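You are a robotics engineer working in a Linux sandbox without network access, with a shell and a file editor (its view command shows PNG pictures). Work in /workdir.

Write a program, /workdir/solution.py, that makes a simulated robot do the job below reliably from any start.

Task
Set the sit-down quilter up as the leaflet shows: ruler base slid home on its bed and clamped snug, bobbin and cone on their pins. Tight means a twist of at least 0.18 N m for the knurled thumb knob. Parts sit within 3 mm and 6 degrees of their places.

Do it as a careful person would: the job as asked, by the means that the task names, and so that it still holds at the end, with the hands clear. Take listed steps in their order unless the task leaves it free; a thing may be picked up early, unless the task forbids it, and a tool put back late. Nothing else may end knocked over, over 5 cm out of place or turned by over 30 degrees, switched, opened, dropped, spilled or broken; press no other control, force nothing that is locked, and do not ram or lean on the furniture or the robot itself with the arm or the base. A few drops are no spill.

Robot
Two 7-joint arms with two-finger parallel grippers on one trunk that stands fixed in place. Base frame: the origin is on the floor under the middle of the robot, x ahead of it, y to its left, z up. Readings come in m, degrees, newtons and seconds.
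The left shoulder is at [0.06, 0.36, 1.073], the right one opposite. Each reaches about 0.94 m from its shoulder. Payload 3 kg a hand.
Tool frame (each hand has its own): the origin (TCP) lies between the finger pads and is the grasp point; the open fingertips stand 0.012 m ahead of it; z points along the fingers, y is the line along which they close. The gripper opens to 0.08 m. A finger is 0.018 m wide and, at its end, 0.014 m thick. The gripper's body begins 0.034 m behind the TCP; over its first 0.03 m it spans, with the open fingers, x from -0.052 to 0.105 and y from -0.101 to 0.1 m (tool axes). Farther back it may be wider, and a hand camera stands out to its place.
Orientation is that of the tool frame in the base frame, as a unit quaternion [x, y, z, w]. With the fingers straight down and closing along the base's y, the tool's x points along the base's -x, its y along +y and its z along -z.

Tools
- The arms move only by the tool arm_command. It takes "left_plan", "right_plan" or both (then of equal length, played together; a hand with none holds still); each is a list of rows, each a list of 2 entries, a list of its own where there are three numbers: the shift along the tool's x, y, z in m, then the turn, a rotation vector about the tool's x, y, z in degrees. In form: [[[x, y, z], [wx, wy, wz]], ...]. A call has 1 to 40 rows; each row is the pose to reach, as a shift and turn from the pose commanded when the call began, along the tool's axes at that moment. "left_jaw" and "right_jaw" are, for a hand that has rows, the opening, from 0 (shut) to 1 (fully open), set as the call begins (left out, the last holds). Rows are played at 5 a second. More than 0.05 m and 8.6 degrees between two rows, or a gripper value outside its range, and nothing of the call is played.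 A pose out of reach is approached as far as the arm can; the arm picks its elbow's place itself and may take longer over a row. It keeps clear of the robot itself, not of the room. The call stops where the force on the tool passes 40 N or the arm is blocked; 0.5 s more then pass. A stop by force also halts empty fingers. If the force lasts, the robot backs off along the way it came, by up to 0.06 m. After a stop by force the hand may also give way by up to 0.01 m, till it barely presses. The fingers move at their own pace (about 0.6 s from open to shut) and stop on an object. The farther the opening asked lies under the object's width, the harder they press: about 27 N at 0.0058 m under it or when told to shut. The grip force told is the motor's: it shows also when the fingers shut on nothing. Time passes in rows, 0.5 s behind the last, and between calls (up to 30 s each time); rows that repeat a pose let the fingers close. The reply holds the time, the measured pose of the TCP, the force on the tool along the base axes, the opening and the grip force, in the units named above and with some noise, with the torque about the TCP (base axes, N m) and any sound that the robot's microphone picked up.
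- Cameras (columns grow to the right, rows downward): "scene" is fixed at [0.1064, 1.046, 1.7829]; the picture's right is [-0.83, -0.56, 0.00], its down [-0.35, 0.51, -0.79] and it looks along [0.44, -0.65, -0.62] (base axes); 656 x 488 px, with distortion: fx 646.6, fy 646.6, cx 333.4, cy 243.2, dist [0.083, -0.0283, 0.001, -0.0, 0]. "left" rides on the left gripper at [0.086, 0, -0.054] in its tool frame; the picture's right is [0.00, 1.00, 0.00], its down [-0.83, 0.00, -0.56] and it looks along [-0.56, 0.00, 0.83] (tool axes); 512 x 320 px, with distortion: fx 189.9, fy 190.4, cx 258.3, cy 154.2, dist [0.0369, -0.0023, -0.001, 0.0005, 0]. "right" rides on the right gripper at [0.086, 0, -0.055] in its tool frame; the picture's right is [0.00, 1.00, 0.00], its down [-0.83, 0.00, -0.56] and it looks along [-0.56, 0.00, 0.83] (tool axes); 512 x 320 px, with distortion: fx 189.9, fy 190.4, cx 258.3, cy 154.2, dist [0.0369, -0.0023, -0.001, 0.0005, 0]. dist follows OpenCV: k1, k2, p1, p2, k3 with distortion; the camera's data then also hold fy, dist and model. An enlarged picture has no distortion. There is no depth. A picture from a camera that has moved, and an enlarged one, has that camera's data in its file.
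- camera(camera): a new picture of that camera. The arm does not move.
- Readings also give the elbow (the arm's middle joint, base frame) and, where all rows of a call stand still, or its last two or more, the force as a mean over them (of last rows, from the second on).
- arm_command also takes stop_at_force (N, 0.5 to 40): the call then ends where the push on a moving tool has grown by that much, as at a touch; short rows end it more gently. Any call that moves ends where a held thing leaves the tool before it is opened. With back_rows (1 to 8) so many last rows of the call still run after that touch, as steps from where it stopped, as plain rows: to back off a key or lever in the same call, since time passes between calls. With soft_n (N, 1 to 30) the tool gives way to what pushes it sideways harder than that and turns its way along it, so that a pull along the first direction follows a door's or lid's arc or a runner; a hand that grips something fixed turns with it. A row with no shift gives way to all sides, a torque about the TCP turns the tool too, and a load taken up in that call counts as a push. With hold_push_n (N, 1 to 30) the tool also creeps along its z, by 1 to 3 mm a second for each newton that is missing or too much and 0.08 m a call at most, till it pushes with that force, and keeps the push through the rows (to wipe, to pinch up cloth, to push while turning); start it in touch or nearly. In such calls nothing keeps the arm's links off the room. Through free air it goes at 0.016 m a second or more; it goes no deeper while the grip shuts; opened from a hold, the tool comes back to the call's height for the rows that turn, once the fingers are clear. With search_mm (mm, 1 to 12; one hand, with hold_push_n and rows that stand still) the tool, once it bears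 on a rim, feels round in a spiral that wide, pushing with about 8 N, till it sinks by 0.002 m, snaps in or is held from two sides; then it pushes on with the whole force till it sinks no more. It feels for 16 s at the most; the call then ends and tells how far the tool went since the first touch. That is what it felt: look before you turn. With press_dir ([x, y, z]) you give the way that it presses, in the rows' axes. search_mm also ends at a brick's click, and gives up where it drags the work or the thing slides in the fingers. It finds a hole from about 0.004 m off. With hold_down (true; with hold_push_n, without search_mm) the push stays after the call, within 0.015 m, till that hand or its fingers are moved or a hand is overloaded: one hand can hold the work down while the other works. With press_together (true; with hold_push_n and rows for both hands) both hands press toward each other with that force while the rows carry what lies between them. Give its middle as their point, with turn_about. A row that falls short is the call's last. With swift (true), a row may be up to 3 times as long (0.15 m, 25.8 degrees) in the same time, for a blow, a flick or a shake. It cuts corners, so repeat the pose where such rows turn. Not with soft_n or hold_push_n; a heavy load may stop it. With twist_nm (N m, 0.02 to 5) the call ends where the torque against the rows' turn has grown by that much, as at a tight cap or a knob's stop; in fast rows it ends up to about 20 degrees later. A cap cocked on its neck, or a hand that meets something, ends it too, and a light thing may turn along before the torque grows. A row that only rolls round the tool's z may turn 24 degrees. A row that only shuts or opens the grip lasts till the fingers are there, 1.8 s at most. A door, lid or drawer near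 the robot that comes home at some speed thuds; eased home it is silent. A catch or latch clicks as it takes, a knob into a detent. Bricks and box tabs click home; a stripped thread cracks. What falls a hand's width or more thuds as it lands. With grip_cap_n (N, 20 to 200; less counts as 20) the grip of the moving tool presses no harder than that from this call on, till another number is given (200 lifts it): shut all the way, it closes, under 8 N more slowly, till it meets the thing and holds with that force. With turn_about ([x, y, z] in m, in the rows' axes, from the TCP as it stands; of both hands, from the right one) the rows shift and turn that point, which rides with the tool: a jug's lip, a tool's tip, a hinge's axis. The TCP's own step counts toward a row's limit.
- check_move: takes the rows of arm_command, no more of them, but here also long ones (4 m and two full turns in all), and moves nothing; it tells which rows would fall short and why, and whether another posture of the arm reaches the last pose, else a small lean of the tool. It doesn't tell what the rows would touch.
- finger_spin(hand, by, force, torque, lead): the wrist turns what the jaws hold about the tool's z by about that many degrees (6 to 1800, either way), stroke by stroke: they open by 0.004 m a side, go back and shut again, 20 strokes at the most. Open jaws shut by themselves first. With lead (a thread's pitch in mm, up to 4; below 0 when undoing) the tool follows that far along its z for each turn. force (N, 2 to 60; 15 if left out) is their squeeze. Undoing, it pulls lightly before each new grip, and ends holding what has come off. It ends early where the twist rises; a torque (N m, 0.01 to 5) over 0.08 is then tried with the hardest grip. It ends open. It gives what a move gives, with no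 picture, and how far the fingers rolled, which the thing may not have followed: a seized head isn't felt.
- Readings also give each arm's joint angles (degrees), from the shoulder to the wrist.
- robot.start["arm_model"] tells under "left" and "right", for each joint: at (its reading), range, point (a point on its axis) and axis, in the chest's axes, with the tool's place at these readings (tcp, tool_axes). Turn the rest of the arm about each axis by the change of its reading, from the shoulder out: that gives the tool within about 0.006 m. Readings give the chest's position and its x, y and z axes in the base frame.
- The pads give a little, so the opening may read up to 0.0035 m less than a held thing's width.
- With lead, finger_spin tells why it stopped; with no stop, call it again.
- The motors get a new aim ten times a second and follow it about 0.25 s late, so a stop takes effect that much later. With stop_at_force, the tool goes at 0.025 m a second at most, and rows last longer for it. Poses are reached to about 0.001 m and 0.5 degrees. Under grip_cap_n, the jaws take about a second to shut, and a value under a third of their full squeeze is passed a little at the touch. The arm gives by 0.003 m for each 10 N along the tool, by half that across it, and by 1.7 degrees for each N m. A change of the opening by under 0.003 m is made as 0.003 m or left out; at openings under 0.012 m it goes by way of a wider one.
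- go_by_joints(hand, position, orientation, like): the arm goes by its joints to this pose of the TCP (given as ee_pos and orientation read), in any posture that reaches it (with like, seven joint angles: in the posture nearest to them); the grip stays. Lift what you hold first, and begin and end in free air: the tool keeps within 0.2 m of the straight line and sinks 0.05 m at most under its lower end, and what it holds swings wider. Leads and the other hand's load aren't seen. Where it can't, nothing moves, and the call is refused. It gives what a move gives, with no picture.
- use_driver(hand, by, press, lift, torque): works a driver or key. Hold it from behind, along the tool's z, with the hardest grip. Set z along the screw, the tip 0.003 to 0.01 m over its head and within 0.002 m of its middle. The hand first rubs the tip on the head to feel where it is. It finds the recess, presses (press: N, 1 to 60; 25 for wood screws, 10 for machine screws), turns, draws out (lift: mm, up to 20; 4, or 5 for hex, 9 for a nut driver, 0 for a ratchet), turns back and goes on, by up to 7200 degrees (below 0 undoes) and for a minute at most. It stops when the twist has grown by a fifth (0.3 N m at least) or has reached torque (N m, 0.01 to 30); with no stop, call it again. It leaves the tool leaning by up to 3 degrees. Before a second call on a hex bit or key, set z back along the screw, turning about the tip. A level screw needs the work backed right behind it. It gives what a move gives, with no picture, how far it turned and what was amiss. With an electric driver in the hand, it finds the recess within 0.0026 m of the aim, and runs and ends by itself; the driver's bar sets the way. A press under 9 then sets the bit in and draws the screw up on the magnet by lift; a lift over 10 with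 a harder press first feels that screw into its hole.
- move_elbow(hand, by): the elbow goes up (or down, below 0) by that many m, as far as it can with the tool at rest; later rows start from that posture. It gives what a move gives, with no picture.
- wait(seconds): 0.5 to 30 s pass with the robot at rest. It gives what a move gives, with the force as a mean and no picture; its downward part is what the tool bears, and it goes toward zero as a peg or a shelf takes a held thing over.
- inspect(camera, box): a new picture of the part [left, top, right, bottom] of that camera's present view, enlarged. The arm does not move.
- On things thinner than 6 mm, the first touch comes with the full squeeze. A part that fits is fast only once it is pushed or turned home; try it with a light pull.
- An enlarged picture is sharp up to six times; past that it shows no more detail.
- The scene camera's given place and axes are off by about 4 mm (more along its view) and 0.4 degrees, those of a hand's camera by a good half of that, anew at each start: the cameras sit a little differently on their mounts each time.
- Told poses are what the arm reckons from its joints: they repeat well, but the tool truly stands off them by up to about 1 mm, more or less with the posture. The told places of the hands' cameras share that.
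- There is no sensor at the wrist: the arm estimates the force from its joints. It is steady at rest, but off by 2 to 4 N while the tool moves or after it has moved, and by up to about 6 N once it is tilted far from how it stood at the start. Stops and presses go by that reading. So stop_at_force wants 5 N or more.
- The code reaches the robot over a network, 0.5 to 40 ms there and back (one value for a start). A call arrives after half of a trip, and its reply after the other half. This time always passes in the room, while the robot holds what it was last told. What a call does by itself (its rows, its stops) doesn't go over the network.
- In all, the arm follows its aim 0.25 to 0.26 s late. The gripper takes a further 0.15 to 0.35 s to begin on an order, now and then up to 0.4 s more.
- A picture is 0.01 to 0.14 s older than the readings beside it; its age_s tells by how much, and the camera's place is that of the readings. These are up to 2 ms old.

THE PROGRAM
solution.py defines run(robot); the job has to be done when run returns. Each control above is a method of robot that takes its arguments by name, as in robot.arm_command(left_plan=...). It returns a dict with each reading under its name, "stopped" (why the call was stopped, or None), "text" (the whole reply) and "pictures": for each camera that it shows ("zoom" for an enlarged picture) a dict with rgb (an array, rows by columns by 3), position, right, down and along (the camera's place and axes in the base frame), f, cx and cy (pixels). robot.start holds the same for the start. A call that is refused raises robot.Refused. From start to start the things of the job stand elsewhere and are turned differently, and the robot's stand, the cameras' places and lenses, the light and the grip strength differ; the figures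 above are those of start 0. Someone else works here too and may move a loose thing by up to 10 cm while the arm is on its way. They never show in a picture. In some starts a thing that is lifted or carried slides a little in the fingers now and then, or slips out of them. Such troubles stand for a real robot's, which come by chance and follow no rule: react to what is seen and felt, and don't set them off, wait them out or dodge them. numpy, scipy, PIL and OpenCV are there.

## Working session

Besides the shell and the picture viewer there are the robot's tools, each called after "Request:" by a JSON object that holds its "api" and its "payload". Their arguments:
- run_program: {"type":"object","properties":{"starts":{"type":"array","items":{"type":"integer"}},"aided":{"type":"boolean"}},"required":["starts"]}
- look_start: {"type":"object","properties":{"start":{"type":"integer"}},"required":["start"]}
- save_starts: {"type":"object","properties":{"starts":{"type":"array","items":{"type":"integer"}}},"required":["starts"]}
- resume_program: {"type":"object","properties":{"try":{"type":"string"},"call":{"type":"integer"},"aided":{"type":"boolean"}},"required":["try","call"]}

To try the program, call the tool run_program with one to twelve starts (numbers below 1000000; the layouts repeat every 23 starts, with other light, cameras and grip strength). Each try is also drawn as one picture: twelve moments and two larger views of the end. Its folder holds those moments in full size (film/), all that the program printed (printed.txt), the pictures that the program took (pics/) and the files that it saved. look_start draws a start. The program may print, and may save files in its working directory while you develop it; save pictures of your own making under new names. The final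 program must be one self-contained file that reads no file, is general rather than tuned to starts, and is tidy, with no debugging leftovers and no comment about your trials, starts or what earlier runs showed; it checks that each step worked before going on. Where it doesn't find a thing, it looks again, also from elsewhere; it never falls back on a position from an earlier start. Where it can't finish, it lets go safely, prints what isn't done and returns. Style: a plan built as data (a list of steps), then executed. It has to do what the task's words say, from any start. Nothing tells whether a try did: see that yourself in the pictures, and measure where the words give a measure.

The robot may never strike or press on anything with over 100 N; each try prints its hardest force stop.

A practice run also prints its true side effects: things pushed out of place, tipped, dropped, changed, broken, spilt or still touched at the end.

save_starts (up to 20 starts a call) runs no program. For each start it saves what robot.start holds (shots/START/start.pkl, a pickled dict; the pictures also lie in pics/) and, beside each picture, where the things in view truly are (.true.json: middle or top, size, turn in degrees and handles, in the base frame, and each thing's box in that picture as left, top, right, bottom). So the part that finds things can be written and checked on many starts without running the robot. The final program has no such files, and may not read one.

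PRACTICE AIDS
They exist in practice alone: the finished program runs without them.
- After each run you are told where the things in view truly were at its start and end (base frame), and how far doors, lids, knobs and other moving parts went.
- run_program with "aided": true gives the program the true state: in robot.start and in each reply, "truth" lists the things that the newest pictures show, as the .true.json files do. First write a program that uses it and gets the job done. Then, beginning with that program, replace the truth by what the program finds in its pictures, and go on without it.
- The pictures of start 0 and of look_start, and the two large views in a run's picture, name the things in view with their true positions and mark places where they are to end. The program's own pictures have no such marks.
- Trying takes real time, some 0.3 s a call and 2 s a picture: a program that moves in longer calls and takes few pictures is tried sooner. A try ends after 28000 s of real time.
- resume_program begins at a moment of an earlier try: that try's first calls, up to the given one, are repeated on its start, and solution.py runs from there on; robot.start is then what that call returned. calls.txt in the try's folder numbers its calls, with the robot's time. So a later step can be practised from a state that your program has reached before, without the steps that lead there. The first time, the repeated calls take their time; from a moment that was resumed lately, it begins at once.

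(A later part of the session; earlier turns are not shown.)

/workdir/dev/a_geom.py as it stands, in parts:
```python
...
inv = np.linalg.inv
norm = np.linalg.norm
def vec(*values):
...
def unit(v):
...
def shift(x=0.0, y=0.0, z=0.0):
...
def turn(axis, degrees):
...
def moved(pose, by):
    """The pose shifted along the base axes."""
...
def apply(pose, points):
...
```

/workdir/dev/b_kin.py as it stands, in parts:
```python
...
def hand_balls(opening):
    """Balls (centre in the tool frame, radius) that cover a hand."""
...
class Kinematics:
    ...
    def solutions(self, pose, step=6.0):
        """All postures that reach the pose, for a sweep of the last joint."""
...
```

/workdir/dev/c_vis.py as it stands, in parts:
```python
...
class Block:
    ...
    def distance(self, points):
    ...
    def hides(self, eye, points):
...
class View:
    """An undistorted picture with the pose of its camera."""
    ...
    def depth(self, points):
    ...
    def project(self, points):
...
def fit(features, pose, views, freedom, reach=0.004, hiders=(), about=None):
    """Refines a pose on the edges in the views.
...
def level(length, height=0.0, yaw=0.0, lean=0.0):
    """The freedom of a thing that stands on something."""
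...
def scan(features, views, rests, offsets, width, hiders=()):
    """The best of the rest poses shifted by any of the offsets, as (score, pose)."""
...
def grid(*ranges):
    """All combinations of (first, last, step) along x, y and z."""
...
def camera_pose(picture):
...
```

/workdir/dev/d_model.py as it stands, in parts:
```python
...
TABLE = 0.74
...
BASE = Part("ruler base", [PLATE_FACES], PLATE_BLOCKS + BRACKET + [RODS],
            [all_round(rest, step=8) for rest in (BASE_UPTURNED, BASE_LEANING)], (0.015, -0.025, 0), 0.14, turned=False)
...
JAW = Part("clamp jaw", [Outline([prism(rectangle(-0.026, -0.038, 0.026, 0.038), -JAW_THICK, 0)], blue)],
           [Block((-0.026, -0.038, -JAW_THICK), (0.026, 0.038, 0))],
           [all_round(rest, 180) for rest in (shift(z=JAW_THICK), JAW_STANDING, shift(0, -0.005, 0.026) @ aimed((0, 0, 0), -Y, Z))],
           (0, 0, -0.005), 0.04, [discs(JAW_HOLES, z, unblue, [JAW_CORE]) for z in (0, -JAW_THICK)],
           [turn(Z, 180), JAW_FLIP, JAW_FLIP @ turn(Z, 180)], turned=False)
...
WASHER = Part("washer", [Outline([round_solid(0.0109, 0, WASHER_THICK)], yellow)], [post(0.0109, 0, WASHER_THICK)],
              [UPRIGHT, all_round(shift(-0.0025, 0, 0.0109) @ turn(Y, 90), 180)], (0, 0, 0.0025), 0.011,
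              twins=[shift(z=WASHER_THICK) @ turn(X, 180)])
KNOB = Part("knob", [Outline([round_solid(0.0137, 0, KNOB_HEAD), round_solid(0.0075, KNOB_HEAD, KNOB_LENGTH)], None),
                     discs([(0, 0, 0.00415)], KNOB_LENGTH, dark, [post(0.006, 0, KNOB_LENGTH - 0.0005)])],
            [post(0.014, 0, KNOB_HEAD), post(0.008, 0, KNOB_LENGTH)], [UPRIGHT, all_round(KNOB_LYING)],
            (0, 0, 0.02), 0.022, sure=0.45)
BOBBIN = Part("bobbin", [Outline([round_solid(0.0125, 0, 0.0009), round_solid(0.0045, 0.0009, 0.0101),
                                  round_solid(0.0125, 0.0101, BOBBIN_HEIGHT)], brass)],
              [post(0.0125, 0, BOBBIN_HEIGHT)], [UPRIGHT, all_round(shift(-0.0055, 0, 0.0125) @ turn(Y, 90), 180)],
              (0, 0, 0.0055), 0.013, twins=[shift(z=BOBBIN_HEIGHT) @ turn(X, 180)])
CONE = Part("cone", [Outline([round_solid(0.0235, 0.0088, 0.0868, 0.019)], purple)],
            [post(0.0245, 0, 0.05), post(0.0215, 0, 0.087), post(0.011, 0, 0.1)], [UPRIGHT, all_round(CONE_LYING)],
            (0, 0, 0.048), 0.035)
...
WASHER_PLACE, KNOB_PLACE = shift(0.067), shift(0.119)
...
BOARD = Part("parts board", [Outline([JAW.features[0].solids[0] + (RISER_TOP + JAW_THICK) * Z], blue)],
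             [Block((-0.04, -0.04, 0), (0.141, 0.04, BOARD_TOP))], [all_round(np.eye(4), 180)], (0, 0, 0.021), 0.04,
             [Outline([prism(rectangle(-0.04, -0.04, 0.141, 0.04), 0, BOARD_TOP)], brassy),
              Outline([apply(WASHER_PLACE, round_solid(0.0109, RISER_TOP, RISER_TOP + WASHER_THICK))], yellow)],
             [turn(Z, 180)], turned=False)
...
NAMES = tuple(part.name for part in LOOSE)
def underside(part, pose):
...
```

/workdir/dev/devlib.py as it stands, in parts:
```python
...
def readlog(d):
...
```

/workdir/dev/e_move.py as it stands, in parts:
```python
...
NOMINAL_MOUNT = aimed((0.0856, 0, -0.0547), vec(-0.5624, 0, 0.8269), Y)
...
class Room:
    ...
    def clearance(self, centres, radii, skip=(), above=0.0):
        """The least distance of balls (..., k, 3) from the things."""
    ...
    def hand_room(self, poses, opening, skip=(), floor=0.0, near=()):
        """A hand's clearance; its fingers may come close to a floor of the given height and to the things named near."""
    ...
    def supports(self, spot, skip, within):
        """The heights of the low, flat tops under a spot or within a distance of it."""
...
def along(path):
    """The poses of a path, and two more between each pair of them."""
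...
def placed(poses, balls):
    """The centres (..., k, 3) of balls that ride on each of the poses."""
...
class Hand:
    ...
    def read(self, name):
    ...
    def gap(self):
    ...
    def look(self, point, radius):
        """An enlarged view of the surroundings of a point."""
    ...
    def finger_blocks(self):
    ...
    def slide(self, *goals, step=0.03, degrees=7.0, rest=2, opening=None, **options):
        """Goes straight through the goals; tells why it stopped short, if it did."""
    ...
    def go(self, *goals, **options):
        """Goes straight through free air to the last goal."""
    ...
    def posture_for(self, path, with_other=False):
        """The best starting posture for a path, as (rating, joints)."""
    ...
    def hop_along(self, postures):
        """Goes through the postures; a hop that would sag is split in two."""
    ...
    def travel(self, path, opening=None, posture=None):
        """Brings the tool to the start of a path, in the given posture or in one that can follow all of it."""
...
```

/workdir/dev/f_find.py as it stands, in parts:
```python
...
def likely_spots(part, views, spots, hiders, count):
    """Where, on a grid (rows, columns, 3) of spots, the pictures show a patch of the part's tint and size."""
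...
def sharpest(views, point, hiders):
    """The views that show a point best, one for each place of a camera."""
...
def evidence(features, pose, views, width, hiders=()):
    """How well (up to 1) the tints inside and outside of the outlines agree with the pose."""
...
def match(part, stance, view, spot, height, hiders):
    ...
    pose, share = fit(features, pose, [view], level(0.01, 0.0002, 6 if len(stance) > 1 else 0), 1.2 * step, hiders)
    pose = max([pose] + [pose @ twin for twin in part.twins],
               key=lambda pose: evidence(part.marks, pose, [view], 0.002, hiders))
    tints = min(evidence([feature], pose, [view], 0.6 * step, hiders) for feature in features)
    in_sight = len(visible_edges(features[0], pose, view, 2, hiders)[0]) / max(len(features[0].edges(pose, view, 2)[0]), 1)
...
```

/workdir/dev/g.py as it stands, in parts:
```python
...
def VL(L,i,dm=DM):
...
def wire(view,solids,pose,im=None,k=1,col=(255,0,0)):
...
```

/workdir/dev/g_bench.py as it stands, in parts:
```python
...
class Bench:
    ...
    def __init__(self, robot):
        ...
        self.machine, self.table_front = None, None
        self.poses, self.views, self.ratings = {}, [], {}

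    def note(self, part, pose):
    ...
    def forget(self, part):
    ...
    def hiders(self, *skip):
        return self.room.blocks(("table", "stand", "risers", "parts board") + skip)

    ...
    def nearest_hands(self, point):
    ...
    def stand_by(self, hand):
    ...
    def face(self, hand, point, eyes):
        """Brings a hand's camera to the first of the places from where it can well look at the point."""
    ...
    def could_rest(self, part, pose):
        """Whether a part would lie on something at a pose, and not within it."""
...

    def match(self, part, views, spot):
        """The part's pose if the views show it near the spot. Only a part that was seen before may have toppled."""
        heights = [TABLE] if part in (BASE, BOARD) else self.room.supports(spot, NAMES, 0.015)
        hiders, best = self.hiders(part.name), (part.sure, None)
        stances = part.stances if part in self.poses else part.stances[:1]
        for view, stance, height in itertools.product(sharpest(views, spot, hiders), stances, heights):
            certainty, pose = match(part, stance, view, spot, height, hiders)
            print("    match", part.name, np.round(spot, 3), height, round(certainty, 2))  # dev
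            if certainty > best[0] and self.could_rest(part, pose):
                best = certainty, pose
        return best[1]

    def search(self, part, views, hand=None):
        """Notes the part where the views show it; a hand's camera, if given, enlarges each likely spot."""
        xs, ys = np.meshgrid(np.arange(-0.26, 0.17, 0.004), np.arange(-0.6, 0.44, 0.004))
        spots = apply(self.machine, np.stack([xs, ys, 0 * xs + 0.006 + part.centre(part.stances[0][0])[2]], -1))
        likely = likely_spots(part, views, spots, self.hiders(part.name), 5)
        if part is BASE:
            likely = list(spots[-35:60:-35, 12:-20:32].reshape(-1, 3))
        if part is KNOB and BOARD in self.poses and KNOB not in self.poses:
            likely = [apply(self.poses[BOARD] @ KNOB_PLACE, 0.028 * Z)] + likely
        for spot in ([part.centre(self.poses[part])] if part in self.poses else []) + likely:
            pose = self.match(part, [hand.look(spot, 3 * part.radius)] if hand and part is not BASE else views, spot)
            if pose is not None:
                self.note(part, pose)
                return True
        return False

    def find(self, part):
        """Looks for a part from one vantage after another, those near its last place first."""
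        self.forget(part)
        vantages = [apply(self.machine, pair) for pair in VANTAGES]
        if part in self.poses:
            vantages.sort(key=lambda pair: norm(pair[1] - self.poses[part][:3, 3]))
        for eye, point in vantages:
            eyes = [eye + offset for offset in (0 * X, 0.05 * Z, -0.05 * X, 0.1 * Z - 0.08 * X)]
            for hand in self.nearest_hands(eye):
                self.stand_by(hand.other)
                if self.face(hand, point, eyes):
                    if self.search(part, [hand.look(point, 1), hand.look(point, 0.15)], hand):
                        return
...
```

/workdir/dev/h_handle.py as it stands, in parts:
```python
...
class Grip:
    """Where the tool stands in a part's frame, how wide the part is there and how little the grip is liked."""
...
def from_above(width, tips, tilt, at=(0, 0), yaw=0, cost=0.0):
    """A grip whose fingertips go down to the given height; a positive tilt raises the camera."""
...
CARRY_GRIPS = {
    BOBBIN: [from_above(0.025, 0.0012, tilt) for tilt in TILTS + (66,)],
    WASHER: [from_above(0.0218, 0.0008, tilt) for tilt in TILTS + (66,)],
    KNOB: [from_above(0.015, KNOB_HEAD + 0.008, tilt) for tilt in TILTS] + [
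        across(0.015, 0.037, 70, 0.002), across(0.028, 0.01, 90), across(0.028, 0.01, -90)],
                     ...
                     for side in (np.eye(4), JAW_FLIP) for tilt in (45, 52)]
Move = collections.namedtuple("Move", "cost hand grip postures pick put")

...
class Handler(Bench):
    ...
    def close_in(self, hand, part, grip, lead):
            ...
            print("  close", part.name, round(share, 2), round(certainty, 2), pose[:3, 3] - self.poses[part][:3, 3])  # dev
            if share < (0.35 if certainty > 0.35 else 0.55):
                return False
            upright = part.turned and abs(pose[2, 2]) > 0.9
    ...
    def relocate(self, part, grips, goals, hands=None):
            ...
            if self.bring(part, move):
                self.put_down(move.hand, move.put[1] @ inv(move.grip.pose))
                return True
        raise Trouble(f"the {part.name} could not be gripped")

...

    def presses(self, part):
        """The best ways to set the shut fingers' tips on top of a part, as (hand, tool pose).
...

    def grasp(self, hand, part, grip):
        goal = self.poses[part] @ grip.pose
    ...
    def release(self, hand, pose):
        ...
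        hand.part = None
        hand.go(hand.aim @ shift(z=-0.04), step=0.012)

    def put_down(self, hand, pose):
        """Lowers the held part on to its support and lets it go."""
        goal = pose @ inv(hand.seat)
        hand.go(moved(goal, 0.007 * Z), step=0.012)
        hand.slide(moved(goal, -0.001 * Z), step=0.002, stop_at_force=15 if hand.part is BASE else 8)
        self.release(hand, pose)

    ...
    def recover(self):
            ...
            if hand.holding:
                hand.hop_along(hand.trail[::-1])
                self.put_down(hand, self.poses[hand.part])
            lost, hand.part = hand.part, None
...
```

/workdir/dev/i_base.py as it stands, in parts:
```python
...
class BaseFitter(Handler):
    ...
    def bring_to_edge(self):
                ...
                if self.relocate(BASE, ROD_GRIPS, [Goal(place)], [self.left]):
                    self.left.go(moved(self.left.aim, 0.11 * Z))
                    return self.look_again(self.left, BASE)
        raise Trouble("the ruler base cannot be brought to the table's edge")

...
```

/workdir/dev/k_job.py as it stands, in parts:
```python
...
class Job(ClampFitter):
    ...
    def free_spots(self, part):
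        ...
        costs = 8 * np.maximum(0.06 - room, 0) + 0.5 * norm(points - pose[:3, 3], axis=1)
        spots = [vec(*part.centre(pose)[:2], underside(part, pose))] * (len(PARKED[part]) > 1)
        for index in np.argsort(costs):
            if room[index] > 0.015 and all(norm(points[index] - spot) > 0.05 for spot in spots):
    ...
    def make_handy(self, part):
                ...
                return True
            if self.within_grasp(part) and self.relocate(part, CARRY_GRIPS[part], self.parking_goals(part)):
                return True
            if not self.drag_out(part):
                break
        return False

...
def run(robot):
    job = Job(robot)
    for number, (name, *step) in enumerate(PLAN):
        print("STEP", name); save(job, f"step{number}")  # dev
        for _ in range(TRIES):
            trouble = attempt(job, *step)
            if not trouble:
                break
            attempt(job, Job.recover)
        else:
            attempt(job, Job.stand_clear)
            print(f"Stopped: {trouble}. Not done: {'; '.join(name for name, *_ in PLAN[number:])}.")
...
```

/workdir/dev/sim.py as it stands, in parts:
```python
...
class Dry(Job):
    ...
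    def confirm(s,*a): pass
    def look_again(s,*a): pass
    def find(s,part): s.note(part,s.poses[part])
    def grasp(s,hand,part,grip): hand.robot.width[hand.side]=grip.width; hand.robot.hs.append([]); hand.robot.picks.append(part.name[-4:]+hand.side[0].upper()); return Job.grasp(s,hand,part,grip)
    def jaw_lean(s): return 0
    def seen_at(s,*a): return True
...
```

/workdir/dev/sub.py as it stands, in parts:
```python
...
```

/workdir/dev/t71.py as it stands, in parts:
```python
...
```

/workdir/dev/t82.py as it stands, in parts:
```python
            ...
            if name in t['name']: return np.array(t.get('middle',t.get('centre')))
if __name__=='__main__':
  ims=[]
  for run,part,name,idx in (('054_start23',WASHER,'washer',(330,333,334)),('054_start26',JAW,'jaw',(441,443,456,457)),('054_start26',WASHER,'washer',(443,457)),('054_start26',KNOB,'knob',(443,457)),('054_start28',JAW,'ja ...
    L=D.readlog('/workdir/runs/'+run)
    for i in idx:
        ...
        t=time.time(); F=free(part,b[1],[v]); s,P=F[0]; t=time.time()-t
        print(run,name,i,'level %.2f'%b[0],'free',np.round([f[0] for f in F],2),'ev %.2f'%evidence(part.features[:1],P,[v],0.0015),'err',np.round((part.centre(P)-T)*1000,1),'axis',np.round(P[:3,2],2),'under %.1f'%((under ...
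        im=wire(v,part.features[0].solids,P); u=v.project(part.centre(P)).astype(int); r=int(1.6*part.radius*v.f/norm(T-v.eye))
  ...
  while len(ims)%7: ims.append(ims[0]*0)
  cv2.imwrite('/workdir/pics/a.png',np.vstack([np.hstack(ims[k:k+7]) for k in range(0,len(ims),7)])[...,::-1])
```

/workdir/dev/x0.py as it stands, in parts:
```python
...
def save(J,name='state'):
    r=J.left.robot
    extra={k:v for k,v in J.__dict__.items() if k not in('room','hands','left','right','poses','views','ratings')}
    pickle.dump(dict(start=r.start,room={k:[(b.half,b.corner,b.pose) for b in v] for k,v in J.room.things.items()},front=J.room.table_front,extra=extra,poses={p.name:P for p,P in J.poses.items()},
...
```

```bash
cd /workdir/dev; cat >> f_find.py <<'EOF'


def lean_of(part, pose):
    """The turn (a rotation vector in degrees) that would lay a part level on its nearest side."""
    up = pose[2, :3]
    side = up * (np.abs(up) == np.abs(up).max())
    if part.turned and abs(up[2]) < 0.7:
        side = up * (1, 1, 0)
    axis = np.cross(pose[:3, :3] @ unit(side), Z)
    return np.degrees(np.arcsin(norm(axis))) * axis / max(norm(axis), 1e-9)


def levelled(part, pose):
    centre = shift(*part.centre(pose))
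    return centre @ turn(lean_of(part, pose), 1) @ inv(centre) @ pose


def match_freely(part, views, spot, hiders):
    """The part's best pose near the spot, however it may lean, as (certainty, pose). It takes views from two sides."""
    def refined(pose, freedom):
        for reach in (0.25 * part.radius, 0.002):
            pose, share = fit(part.features, pose, views, freedom, reach, hiders, shift(*part.centre(pose)))
        return share * min(evidence(part.features[:1], pose, [view], 0.0015, hiders) for view in views), pose

    tint, step = part.features[0].tint, 0.15 * part.radius
    cube = vec(*spot[:2], TABLE) + grid((-0.03, 0.03, 0.002), (-0.03, 0.03, 0.002), (0.002, 0.05, 0.002)).reshape(31, -1, 3)
    strength = 0
    for view in views:
        layer = cv2.GaussianBlur(view.layer(tint or busy, 1.5), (0, 0), 0.4 * part.radius * view.f / view.depth(spot))
        strength += ndimage.map_coordinates(layer, view.project(cube).T[::-1], order=1, mode="nearest").T
    middle = shift(*cube.reshape(-1, 3)[np.argmax(strength)])
    rests = [middle @ turn(Z, yaw) @ turn(Y, tilt) @ turn(Z, roll) @ shift(*-part.middle)
             for tilt in range(0, 91 if part.twins else 181, 18)
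             for yaw in np.linspace(0, 360, int(20 * np.sin(np.radians(tilt))) + 1, endpoint=False)
             for roll in ([0] if part.turned else range(0, 180, 18))]
    offsets = grid(*[(-3 * step, 3 * step, step)] * 3)
    starts = sorted((scan(part.features[:1], views, [rest], offsets, step, hiders) for rest in rests), key=lambda s: -s[0])
    certainty, pose = max((refined(start, level(0.006, 0.006, 10, 15)) for _, start in starts[:8]), key=lambda s: s[0])
    flat = refined(levelled(part, pose), level(0.003, 0.003, 4))
    certainty, pose = flat if flat[0] > certainty - 0.08 else (certainty, pose)
    return certainty, right_way_up(part, pose, views, hiders)


def right_way_up(part, pose, views, hiders):
    """Of a pose and its twins, the one that the part's marks bear out."""
    if part.turned and part.twins and pose[2, 2] < 0:
        return pose @ part.twins[0]
    return max([pose] + [pose @ twin for twin in part.twins], key=lambda pose: evidence(part.marks, pose, views, 0.002, hiders))
EOF
cat > /tmp/e.py <<'EOF'
from sub import sub
sub('f_find.py','''    pose = max([pose] + [pose @ twin for twin in part.twins],
               key=lambda pose: evidence(part.marks, pose, [view], 0.002, hiders))
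''','''    pose = right_way_up(part, pose, [view], hiders)
''')
EOF
PYTHONPATH=. python3 /tmp/e.py
cat > t83.py <<'EOF'
src=open('t82.py').read(); exec(src[:src.index("if __name__")])
ims=[]
for run,part,name,idx in (('054_start23',WASHER,'washer',(330,None)),('054_start26',JAW,'jaw',(443,457)),('054_start26',WASHER,'washer',(443,457)),('054_start26',KNOB,'knob',(443,457)),('054_start28',JAW,'jaw',(91,100))):
    L=D.readlog('/workdir/runs/'+run); T=truth(L,idx[0],name)
    if idx[1] is None: idx=(idx[0],[i for i in range(338,400) if L[i][0]=='inspect' and L[i][1]['camera']=='right'][0])
    V=[VL(L,i) for i in idx]; t=time.time()
    s,P=match_freely(part,V,T+vec(0.008,-0.006,0),[]); t=time.time()-t
    print(run,name,idx,'%.2f'%s,'err',np.round((part.centre(P)-T)*1000,1),'axis',np.round(P[:3,2],2),'lean %.0f'%norm(lean_of(part,P)),'under %.1f'%((underside(part,P)-TABLE)*1000),'%.1fs'%t)
    for v in V:
        im=wire(v,part.features[0].solids+[s for m in part.marks for s in m.solids],P); u=v.project(part.centre(P)).astype(int); r=int(1.6*part.radius*v.f/norm(T-v.eye))
        im=cv2.copyMakeBorder(im,200,200,200,200,0); ims.append(cv2.resize(im[u[1]+200-r:u[1]+200+r,u[0]+200-r:u[0]+200+r],(200,200)))
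cv2.imwrite('/workdir/pics/a.png',np.vstack([np.hstack(ims[k::2]) for k in range(2)])[...,::-1])
EOF
python3 t83.py
```

```text
054_start23 washer (330, 345) 0.63 err [ 2.8  0.9 -2.1] axis [-0.8 -0.1  0.6] lean 37 under 5.7 1.5s
054_start26 jaw (443, 457) 0.83 err [ 3.4  5.3 -6.2] axis [0.36 0.09 0.93] lean 22 under -6.6 3.2s
054_start26 washer (443, 457) 0.81 err [ 2.3  4.5 -5.4] axis [0.31 0.58 0.75] lean 41 under 2.5 1.1s
054_start26 knob (443, 457) 0.44 err [  0.1   0.2 -12.7] axis [0.91 0.42 0.  ] lean 0 under -11.7 2.6s
054_start28 jaw (91, 100) 0.51 err [ 4.4  0.2 -3.2] axis [ 0.25 -0.01 -0.97] lean 15 under -9.6 3.4s
```

View /workdir/pics/a.png

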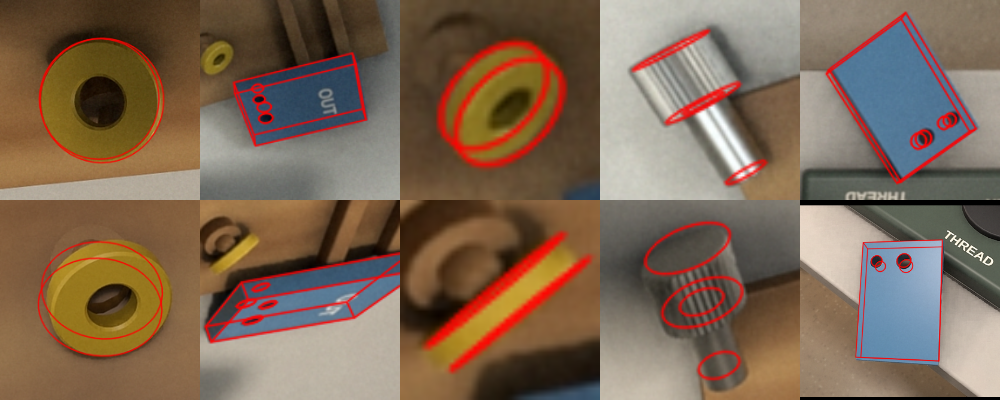

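```bash
cd /workdir/dev; cat >> t71.py <<'EOF'
def VJ(J,L,i):
    h=J.left if L[i][1]['camera']=='left' else J.right; p=L[i][2]['pictures']['zoom']
    tool=moved(camera_pose(p)@inv(NOMINAL_MOUNT),-h.bias); h.readings.update(L[i][2])
    return View(p,tool@h.mount,[b.at(tool) for b in h.finger_blocks()])
EOF
sed -i "s/^ims=\[\]/ims=[]; exec(open('t71.py').read())/; s/V=\[VL(L,i) for i in idx\]/J=load(run,1); V=[VJ(J,L,i) for i in idx]/" t83.py; python3 t83.py
```

```text
054_start23 washer (330, 345) 0.92 err [-0.  -0.4  0.7] axis [-0.71 -0.38  0.59] lean 36 under 8.4 1.3s
054_start26 jaw (443, 457) 0.95 err [ 1.8  2.2 -2.2] axis [0.36 0.09 0.93] lean 22 under -2.8 3.2s
054_start26 washer (443, 457) 0.92 err [ 0.6  1.6 -0.9] axis [0.36 0.63 0.69] lean 44 under 6.5 1.1s
054_start26 knob (443, 457) 0.55 err [-2.2 -0.3 -2.5] axis [0.88 0.47 0.  ] lean 0 under -1.5 2.9s
054_start28 jaw (91, 100) 0.74 err [ 0.8  0.4 -1. ] axis [ 0.32 -0.01 -0.95] lean 19 under -10.6 3.3s
```

View /workdir/pics/a.png

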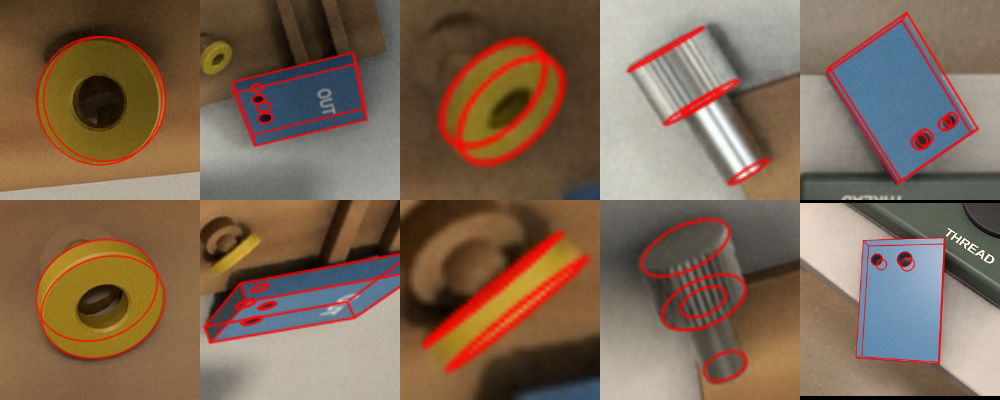

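```bash
cd /workdir/dev; cat > /tmp/e.py <<'EOF'
from sub import sub
sub('f_find.py','certainty - 0.08','certainty - 0.05')
s=open('g_bench.py').read()
a=s.index('    def match(self, part, views, spot):'); b=s.index('    def find(self, part):')
s=s[:a]+'''    def match(self, part, views, spot):
        """The part's best pose near the spot, as (certainty, pose). Only a part that was seen before may have toppled."""
        heights = [TABLE] if part in (BASE, BOARD) else self.room.supports(spot, NAMES, 0.015)
        hiders, best = self.hiders(part.name), (0.0, None)
        stances = part.stances if part in self.poses else part.stances[:1]
        for view, stance, height in itertools.product(sharpest(views, spot, hiders), stances, heights):
            certainty, pose = match(part, stance, view, spot, height, hiders)
            print("    match", part.name, np.round(spot, 3), height, round(certainty, 2))  # dev
            if certainty > best[0] and self.could_rest(part, pose):
                best = certainty, pose
        return best

    def examine(self, part, guess):
        """Looks closely from two sides at a part that may lean on something; gives (certainty, pose), or None."""
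        point, hiders, views = part.centre(guess), self.hiders(part.name), []
        eyes = [point - 0.19 * (self.machine @ turn(Z, yaw) @ turn(Y, rise))[:3, 0]
                for rise in (58, 38, 22) for yaw in (-45, 45, 0, -90, 90)]
        eyes = [eye for eye in eyes if not any(block.hides(eye, point) for block in hiders)]
        self.room.things["guess"] = [block.at(guess) for block in part.blocks]
        for hand in self.nearest_hands(point):
            while eyes and len(views) < 2:
                self.stand_by(hand.other)
                if not self.face(hand, point, eyes):
                    break
                views.append(hand.look(point, 1.5 * part.radius + 0.02))
                eyes = [eye for eye in eyes if norm(eye - views[-1].eye) > 0.1]
        del self.room.things["guess"]
        return match_freely(part, views, point, hiders) if len(views) == 2 else None

    def search(self, part, views, hand=None):
        """Notes the part where the views show it; a hand's camera, if given, enlarges each likely spot."""
        xs, ys = np.meshgrid(np.arange(-0.26, 0.17, 0.004), np.arange(-0.6, 0.44, 0.004))
        spots = apply(self.machine, np.stack([xs, ys, 0 * xs + 0.006 + part.centre(part.stances[0][0])[2]], -1))
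        likely = likely_spots(part, views, spots, self.hiders(part.name), 5)
        if part is BASE:
            likely = list(spots[-35:60:-35, 12:-20:32].reshape(-1, 3))
        if part is KNOB and BOARD in self.poses and KNOB not in self.poses:
            likely = [apply(self.poses[BOARD] @ KNOB_PLACE, 0.028 * Z)] + likely
        may_lean, best = hand and part in self.poses and part not in (BASE, BOARD), (0.0, None)
        for spot in ([part.centre(self.poses[part])] if part in self.poses else []) + likely:
            seen = self.match(part, [hand.look(spot, 3 * part.radius)] if hand and part is not BASE else views, spot)
            best = max(best, seen, key=first)
            if best[0] > (0.82 if may_lean else part.sure):
                break
        if may_lean and 0.25 < best[0] <= 0.82:
            best = self.examine(part, best[1]) or best
            print("  examined", part.name, round(best[0], 2), np.round(part.centre(best[1]), 3), round(norm(lean_of(part, best[1]))), round(underside(part, best[1]) - TABLE, 4))  # dev
        if best[0] > part.sure:
            self.note(part, best[1])
        return best[0] > part.sure

'''+s[b:]
open('g_bench.py','w').write(s)
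sub('g_bench.py','self.poses, self.views, self.ratings = {}, [], {}','self.poses, self.views, self.ratings, self.doubted = {}, [], {}, set()')
sub('g_bench.py','''"risers", "parts board") + skip)''','''"risers", "parts board", "guess") + skip)''')
sub('x0.py',"'views','ratings')","'views','ratings','doubted')")
s=open('h_handle.py').read()
a=s.index('    def presses(self, part):'); b=s.index('    def grasp(self, hand, part, grip):')
s=s[:a]+'''    def pinches(self, part):
        """Tool poses that take a flat, round part by no more than its upper rim."""
        pose = self.poses[part]
        if part not in (BOBBIN, WASHER) or abs(pose[2, 2]) < 0.99:
            return []
        top = part.blocks[0].at(pose).top
        heights = {max(top - depth, underside(part, pose) + 0.001) for depth in (0.007, 0.004)}
        return [shift(*part.centre(pose)[:2], height) @ turn(Z, yaw) @ turn(X, roll) @ tool
                for height in heights for roll in (0, -4, 4) for tool in FINGERS_DOWN for yaw in range(0, 360, 4)]

    def pushes(self, part, heading):
        """Tool poses with the shut fingers just behind a part that is to be pushed along a heading."""
        pose, way = self.poses[part], turn(Z, heading)[:3, 0]
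        blocks, bottom = [block.at(pose) for block in part.blocks], underside(part, pose)
        top = min(max(block.top for block in blocks), bottom + 0.03)
        tools = np.array([shift(*part.centre(pose)[:2], height) @ turn(Z, heading + side + askew) @ tool
                          for height in {bottom + 0.0015, max(top - 0.0035, bottom + 0.0015), (bottom + top) / 2}
                          for side in (0, 90, 180, 270) for askew in (0, -7, 7, -14, 14) for tool in FINGERS_DOWN])
        fingers = hand_balls(0)[-12:]
        backs = np.arange(0, 0.08, 0.002)
        balls = placed(tools, fingers) - backs[:, None, None, None] * way
        gaps = (np.min([block.distance(balls) for block in blocks], 0) - fingers[:, 3]).min(-1).T
        return [moved(tool, -(backs[gap < 0.003].max() + 0.002) * way) for tool, gap in zip(tools, gaps) if gap.min() < 0]

    def reachable(self, part, tools, opening):
        """The roomiest of some tool poses at a part that a hand can take, as (hand, tool pose)."""
        if not tools:
            return []
        rooms = self.room.hand_room(tools, opening, (part.name,), underside(part, self.poses[part]))
        ranked = np.argsort(-np.minimum(rooms, 0.014), kind="stable")[:np.sum(rooms > 0.002)]
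        takes = ((hand, tools[index]) for index in ranked for hand in self.hands
                 if len(hand.kin.solutions(tools[index], 15.0)) and hand.posture_for([tools[index]])[0] > 0.2)
        return list(itertools.islice(takes, 12))

    def shoves(self, part):
        """Ways along the table that nothing bars, short ones first, as (heading, shift, the pose that it leads to)."""
        pose, flat = self.poses[part], levelled(part, self.poses[part])
        for length, heading in itertools.product((0.04, 0.08, 0.12, 0.16, 0.2), range(0, 360, 15)):
            way = length * turn(Z, heading)[:3, 0]
            track = part.centre(pose) + np.linspace(0, 1, 20)[:, None, None] * way
            room = self.room.clearance(track, part.radius, (part.name, "table"), track[0, 0, 2])
            end = moved(flat, way + (TABLE - underside(part, flat)) * Z)
            rolls = part.turned and abs(pose[2, 2]) < 0.4 and abs(pose[:3, 2] @ way) < 0.7 * length
            if (room.min() >= min(room[0] - 0.001, 0.004) and track[-1, 0, 0] > self.room.table_front + 0.05 and not rolls
                    and self.room.clearance(apply(end, part.corners), 0, (part.name, "table")) > 0.005):
                yield heading, way, end

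    def shove_path(self, part):
        """A hand, a grip and a path to draw or push a part along to where it is easily picked up, or None."""
        pose, width = self.poses[part], CARRY_GRIPS[part][0].width
        pinches, pushes = self.reachable(part, self.pinches(part), width + 0.011), {}
        for grip_width in (width, 0)[not pinches:]:
            for heading, way, end in self.shoves(part):
                if not grip_width and heading not in pushes:
                    pushes[heading] = self.reachable(part, self.pushes(part, heading), 0)
                options, opening = [], grip_width and width + 0.011
                for hand, at in pinches if grip_width else pushes[heading]:
                    for back in (-at[:3, 2], Z, unit(way) + 0.3 * Z)[:2 + bool(grip_width)]:
                        path = [moved(at, 0.06 * back), at, moved(at, way), moved(at, way) @ shift(z=-0.04)]
                        room = self.room.hand_room(along(along(path)), opening, (part.name,), underside(part, pose)).min()
                        if room > 0.002 and len(options) < 8 and (
                                grip_width or self.room.hand_room(along(along(path[:2])), 0, (), underside(part, pose)).min() > 0.001):
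                            options.append((min(room / 0.012, hand.posture_for(path)[0]), hand, path))
                rating, hand, path = max(options, key=first, default=(0, None, None))
                self.note(part, end)
                helps = rating > 0.15 and self.within_grasp(part, 6)
                self.note(part, pose)
                if helps:
                    print("drag", part.name, hand.side, "pinch" if grip_width else "push", round(rating, 2), np.round(way, 2), np.round(path[1][:3, 1:3].T, 2).tolist())  # dev
                    return hand, Grip(inv(pose) @ path[1], grip_width), path
        return None

    def shove(self, part):
        """Draws or pushes a part to where it is easily picked up; tells whether a hand could try."""
        found = self.shove_path(part)
        if not found:
            return False
        hand, grip, path = found
        (start, at, end, _), opening = path, grip.width and grip.opening
        self.stand_by(hand.other)
        hand.travel(path, opening)
        if self.close_in(hand, part, grip, start[:3, 3] - at[:3, 3]):
            at_part, way = self.poses[part] @ grip.pose, end[:3, 3] - at[:3, 3]
            if self.grasp(hand, part, grip) if grip.width else not hand.slide(at_part, step=0.005, stop_at_force=8):
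                hand.slide(moved(at_part, way), step=0.005, stop_at_force=15)
                self.poses[part], hand.part = hand.aim @ inv(grip.pose), None
                hand.fingers(opening)
                start = moved(hand.aim, -0.002 * unit(way)) @ shift(z=-0.04)
        hand.go(start, step=0.012)
        self.look_again(hand, part)
        return True

'''+s[b:]
open('h_handle.py','w').write(s)
sub('h_handle.py','''Move = collections''','''FINGERS_DOWN = [from_above(0, 0, tilt).pose for tilt in (0, 25, -28, 40, 48, 54, 58)]
Move = collections''')
sub('h_handle.py','''            if share < (0.35 if certainty > 0.35 else 0.55):
                return False''','''            if share < (0.35 if part in self.doubted and certainty > 0.35 else 0.52):
                self.doubted.add(part)
                return False''')
sub('k_job.py','self.drag_out(part)','self.shove(part)')
EOF
PYTHONPATH=. python3 /tmp/e.py; cat a_geom.py | head -60; grep -n "lambda [a-z]*: [a-z]*\[0\]" *_*.py
```

```text
"""Set up the sit-down quilter: ruler base, clamp jaw, washer, knob, bobbin, cone."""
import collections
import functools
import heapq
import itertools

import cv2
import numpy as np
from scipy import ndimage
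from scipy.spatial.transform import Rotation

# ---------------------------------------------------------------- geometry

X, Y, Z = np.eye(3)
inv = np.linalg.inv
norm = np.linalg.norm


def vec(*values):
    return np.array(values, float)


def unit(v):
    v = np.asarray(v, float)
    return v / norm(v, axis=-1, keepdims=True)


def frame(rotation=np.eye(3), origin=(0, 0, 0)):
    pose = np.eye(4)
    pose[:3, :3], pose[:3, 3] = rotation, origin
    return pose


def shift(x=0.0, y=0.0, z=0.0):
    return frame(origin=(x, y, z))


def turn(axis, degrees):
    return frame(cv2.Rodrigues(np.radians(degrees) * np.asarray(axis, float))[0])


def on_plane(x, y, z, yaw=0.0):
    return shift(x, y, z) @ turn(Z, yaw)


def aimed(origin, z_axis, x_hint):
    """The frame at origin with the given z axis and its x axis toward x_hint."""
    z_axis = unit(z_axis)
    x_axis = unit(x_hint - z_axis * (z_axis @ x_hint))
    return frame(np.c_[x_axis, np.cross(z_axis, x_axis), z_axis], origin)


def moved(pose, by):
    """The pose shifted along the base axes."""
    return frame(pose[:3, :3], pose[:3, 3] + by)


def apply(pose, points):
    return np.asarray(points, float) @ pose[:3, :3].T + pose[:3, 3]

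e_move.py:296:                best = max(best, (value, options[index][0]), key=lambda choice: choice[0])
e_move.py:331:            for (_, a), (_, b) in sorted(itertools.product(*exits), key=lambda pair: pair[0][0] ** 2 + pair[1][0] ** 2)[:150]:
f_find.py:86:    certainty, pose = max((refined(start, level(0.006, 0.006, 10, 15)) for _, start in starts[:8]), key=lambda s: s[0])
k_job.py:68:        return min(choices, key=lambda choice: choice[0], default=(0, []))[1]
```

```bash
cd /workdir/dev; cat > /tmp/e.py <<'EOF'
from sub import sub
import re
sub('a_geom.py','import itertools\n','import itertools\nimport operator\n')
sub('a_geom.py','norm = np.linalg.norm\n','norm = np.linalg.norm\nby_score = operator.itemgetter(0)\n')
for f in ('e_move.py','f_find.py','g_bench.py','h_handle.py','k_job.py'):
    s=open(f).read(); s=s.replace('key=first','key=by_score').replace('key=lambda choice: choice[0]','key=by_score').replace('key=lambda s: s[0]','key=by_score').replace('key=lambda s: -s[0]','key=by_score, reverse=True'); open(f,'w').write(s)
sub('h_handle.py','''        fingers = hand_balls(0)[-12:]
        backs = np.arange(0, 0.08, 0.002)
''','''        fingers, backs = np.array([ball for ball in hand_balls(0) if ball[2] > -0.03]), np.arange(0, 0.08, 0.002)
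''')
sub('h_handle.py','''        hand.go(hand.aim @ shift(z=-0.04), step=0.012)

    def put_down''','''        hand.slide(hand.aim @ shift(z=-0.04), step=0.012)

    def put_down''')
sub('h_handle.py','''        hand.go(moved(goal, 0.007 * Z), step=0.012)
        hand.slide(moved(goal, -0.001 * Z), step=0.002, stop_at_force=15 if hand.part is BASE else 8)
''','''        if not hand.slide(moved(goal, 0.007 * Z), step=0.006, stop_at_force=18):
            hand.slide(moved(goal, -0.001 * Z), step=0.002, stop_at_force=15 if hand.part is BASE else 8)
''')
sub('h_handle.py','''                self.put_down(move.hand, move.put[1] @ inv(move.grip.pose))
                return True
''','''                pose = move.put[1] @ inv(move.grip.pose)
                self.put_down(move.hand, pose)
                if part is BASE:
                    move.hand.go(moved(move.hand.aim, 0.11 * Z))
                if part is BASE or not self.seen_at(move.hand, part, pose):
                    self.look_again(move.hand, part)
                return True
''')
sub('i_base.py','''                    self.left.go(moved(self.left.aim, 0.11 * Z))
                    return self.look_again(self.left, BASE)
''','''                    return
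''')
sub('h_handle.py','''                hand.hop_along(hand.trail[::-1])
                self.put_down''','''                while hand.trail:
                    *rest, joints = hand.trail
                    hand.hop_along([joints])
                    hand.trail = rest
                self.put_down''')
sub('k_job.py','''            if self.within_grasp(part) and self.relocate(part, CARRY_GRIPS[part], self.parking_goals(part)):
                return True
            if not self.shove(part):
                break
''','''            parked = self.within_grasp(part) and self.relocate(part, CARRY_GRIPS[part], self.parking_goals(part))
            if not parked and not self.shove(part):
                break
''')
sub('k_job.py','''        spots = [vec(*part.centre(pose)[:2], underside(part, pose))] * (len(PARKED[part]) > 1)
''','''        stays = norm(lean_of(part, pose)) < 1 and part.centre(pose)[0] > self.room.table_front + 0.05
        spots = [vec(*part.centre(pose)[:2], underside(part, pose))] if stays and len(PARKED[part]) > 1 else []
''')
sub('k_job.py','''            trouble = attempt(job, *step)
            if not trouble:
                break
            attempt(job, Job.recover)
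        else:
''','''            trouble = trouble and attempt(job, Job.recover) or attempt(job, *step)
            if not trouble:
                break
        else:
            attempt(job, Job.recover)
''')
sub('k_job.py','''    job = Job(robot)
''','''    job, trouble = Job(robot), None
''')
sub('sim.py','''    def jaw_lean(s)''','''    def search(s,part,*a): s.note(part,s.poses[part]); return True
    def jaw_lean(s)''')
sub('sim.py','def look_again(s,*a): pass','def look_again(s,hand,part): s.note(part,s.poses[part])')
EOF
PYTHONPATH=. python3 /tmp/e.py; cat y0.py; cat > t84.py <<'EOF'
import sys; args=sys.argv[1:]; src=open('sim.py').read(); exec(src[:src.index("if __name__")])
for key in args:
    R,J=make(key); R.step=0
    for p in (CONE,KNOB): J.forget(p)
    t=time.time(); f=J.shove_path(BOBBIN); print(key,f and (f[0].side,np.round(J.poses[BOBBIN][:3,3]-f[2][1][:3,3],4)),'%.0fs'%(time.time()-t),flush=True)
EOF
(python3 t84.py 3 7 > /tmp/o1.txt 2>&1 &); python3 t84.py 10 8; sleep 10; cat /tmp/o1.txt
```

```text
def resume_run(path, first):
    def run(robot):
        job = restore(robot, Job, path)
        Job0 = globals()['Job']; globals()['Job'] = lambda robot: job
        for n in ('take_stock','recover','stand_clear'): setattr(globals()['Job'], n, getattr(Job0, n))
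        del PLAN[:first]
        global save
        s0 = save; save = lambda J, name: s0(J, f"step{int(name[4:]) + first}")
        run0(robot)
    return run
run0 = run
10 None 2s
drag bobbin left pinch 0.21 [0.   0.04 0.  ] [[-0.87, -0.5, 0.0], [0.4, -0.7, -0.59]]
8 ('left', array([ 0.0032, -0.0055, -0.0213])) 1s
drag bobbin left pinch 0.23 [0.   0.08 0.  ] [[-0.98, -0.17, -0.07], [0.18, -0.79, -0.59]]
3 ('left', array([ 0.0021, -0.0061, -0.0213])) 2s
drag bobbin left pinch 0.66 [0.   0.04 0.  ] [[-0.79, -0.61, -0.07], [0.49, -0.56, -0.67]]
7 ('left', array([ 0.0038, -0.0032, -0.0217])) 2s
```

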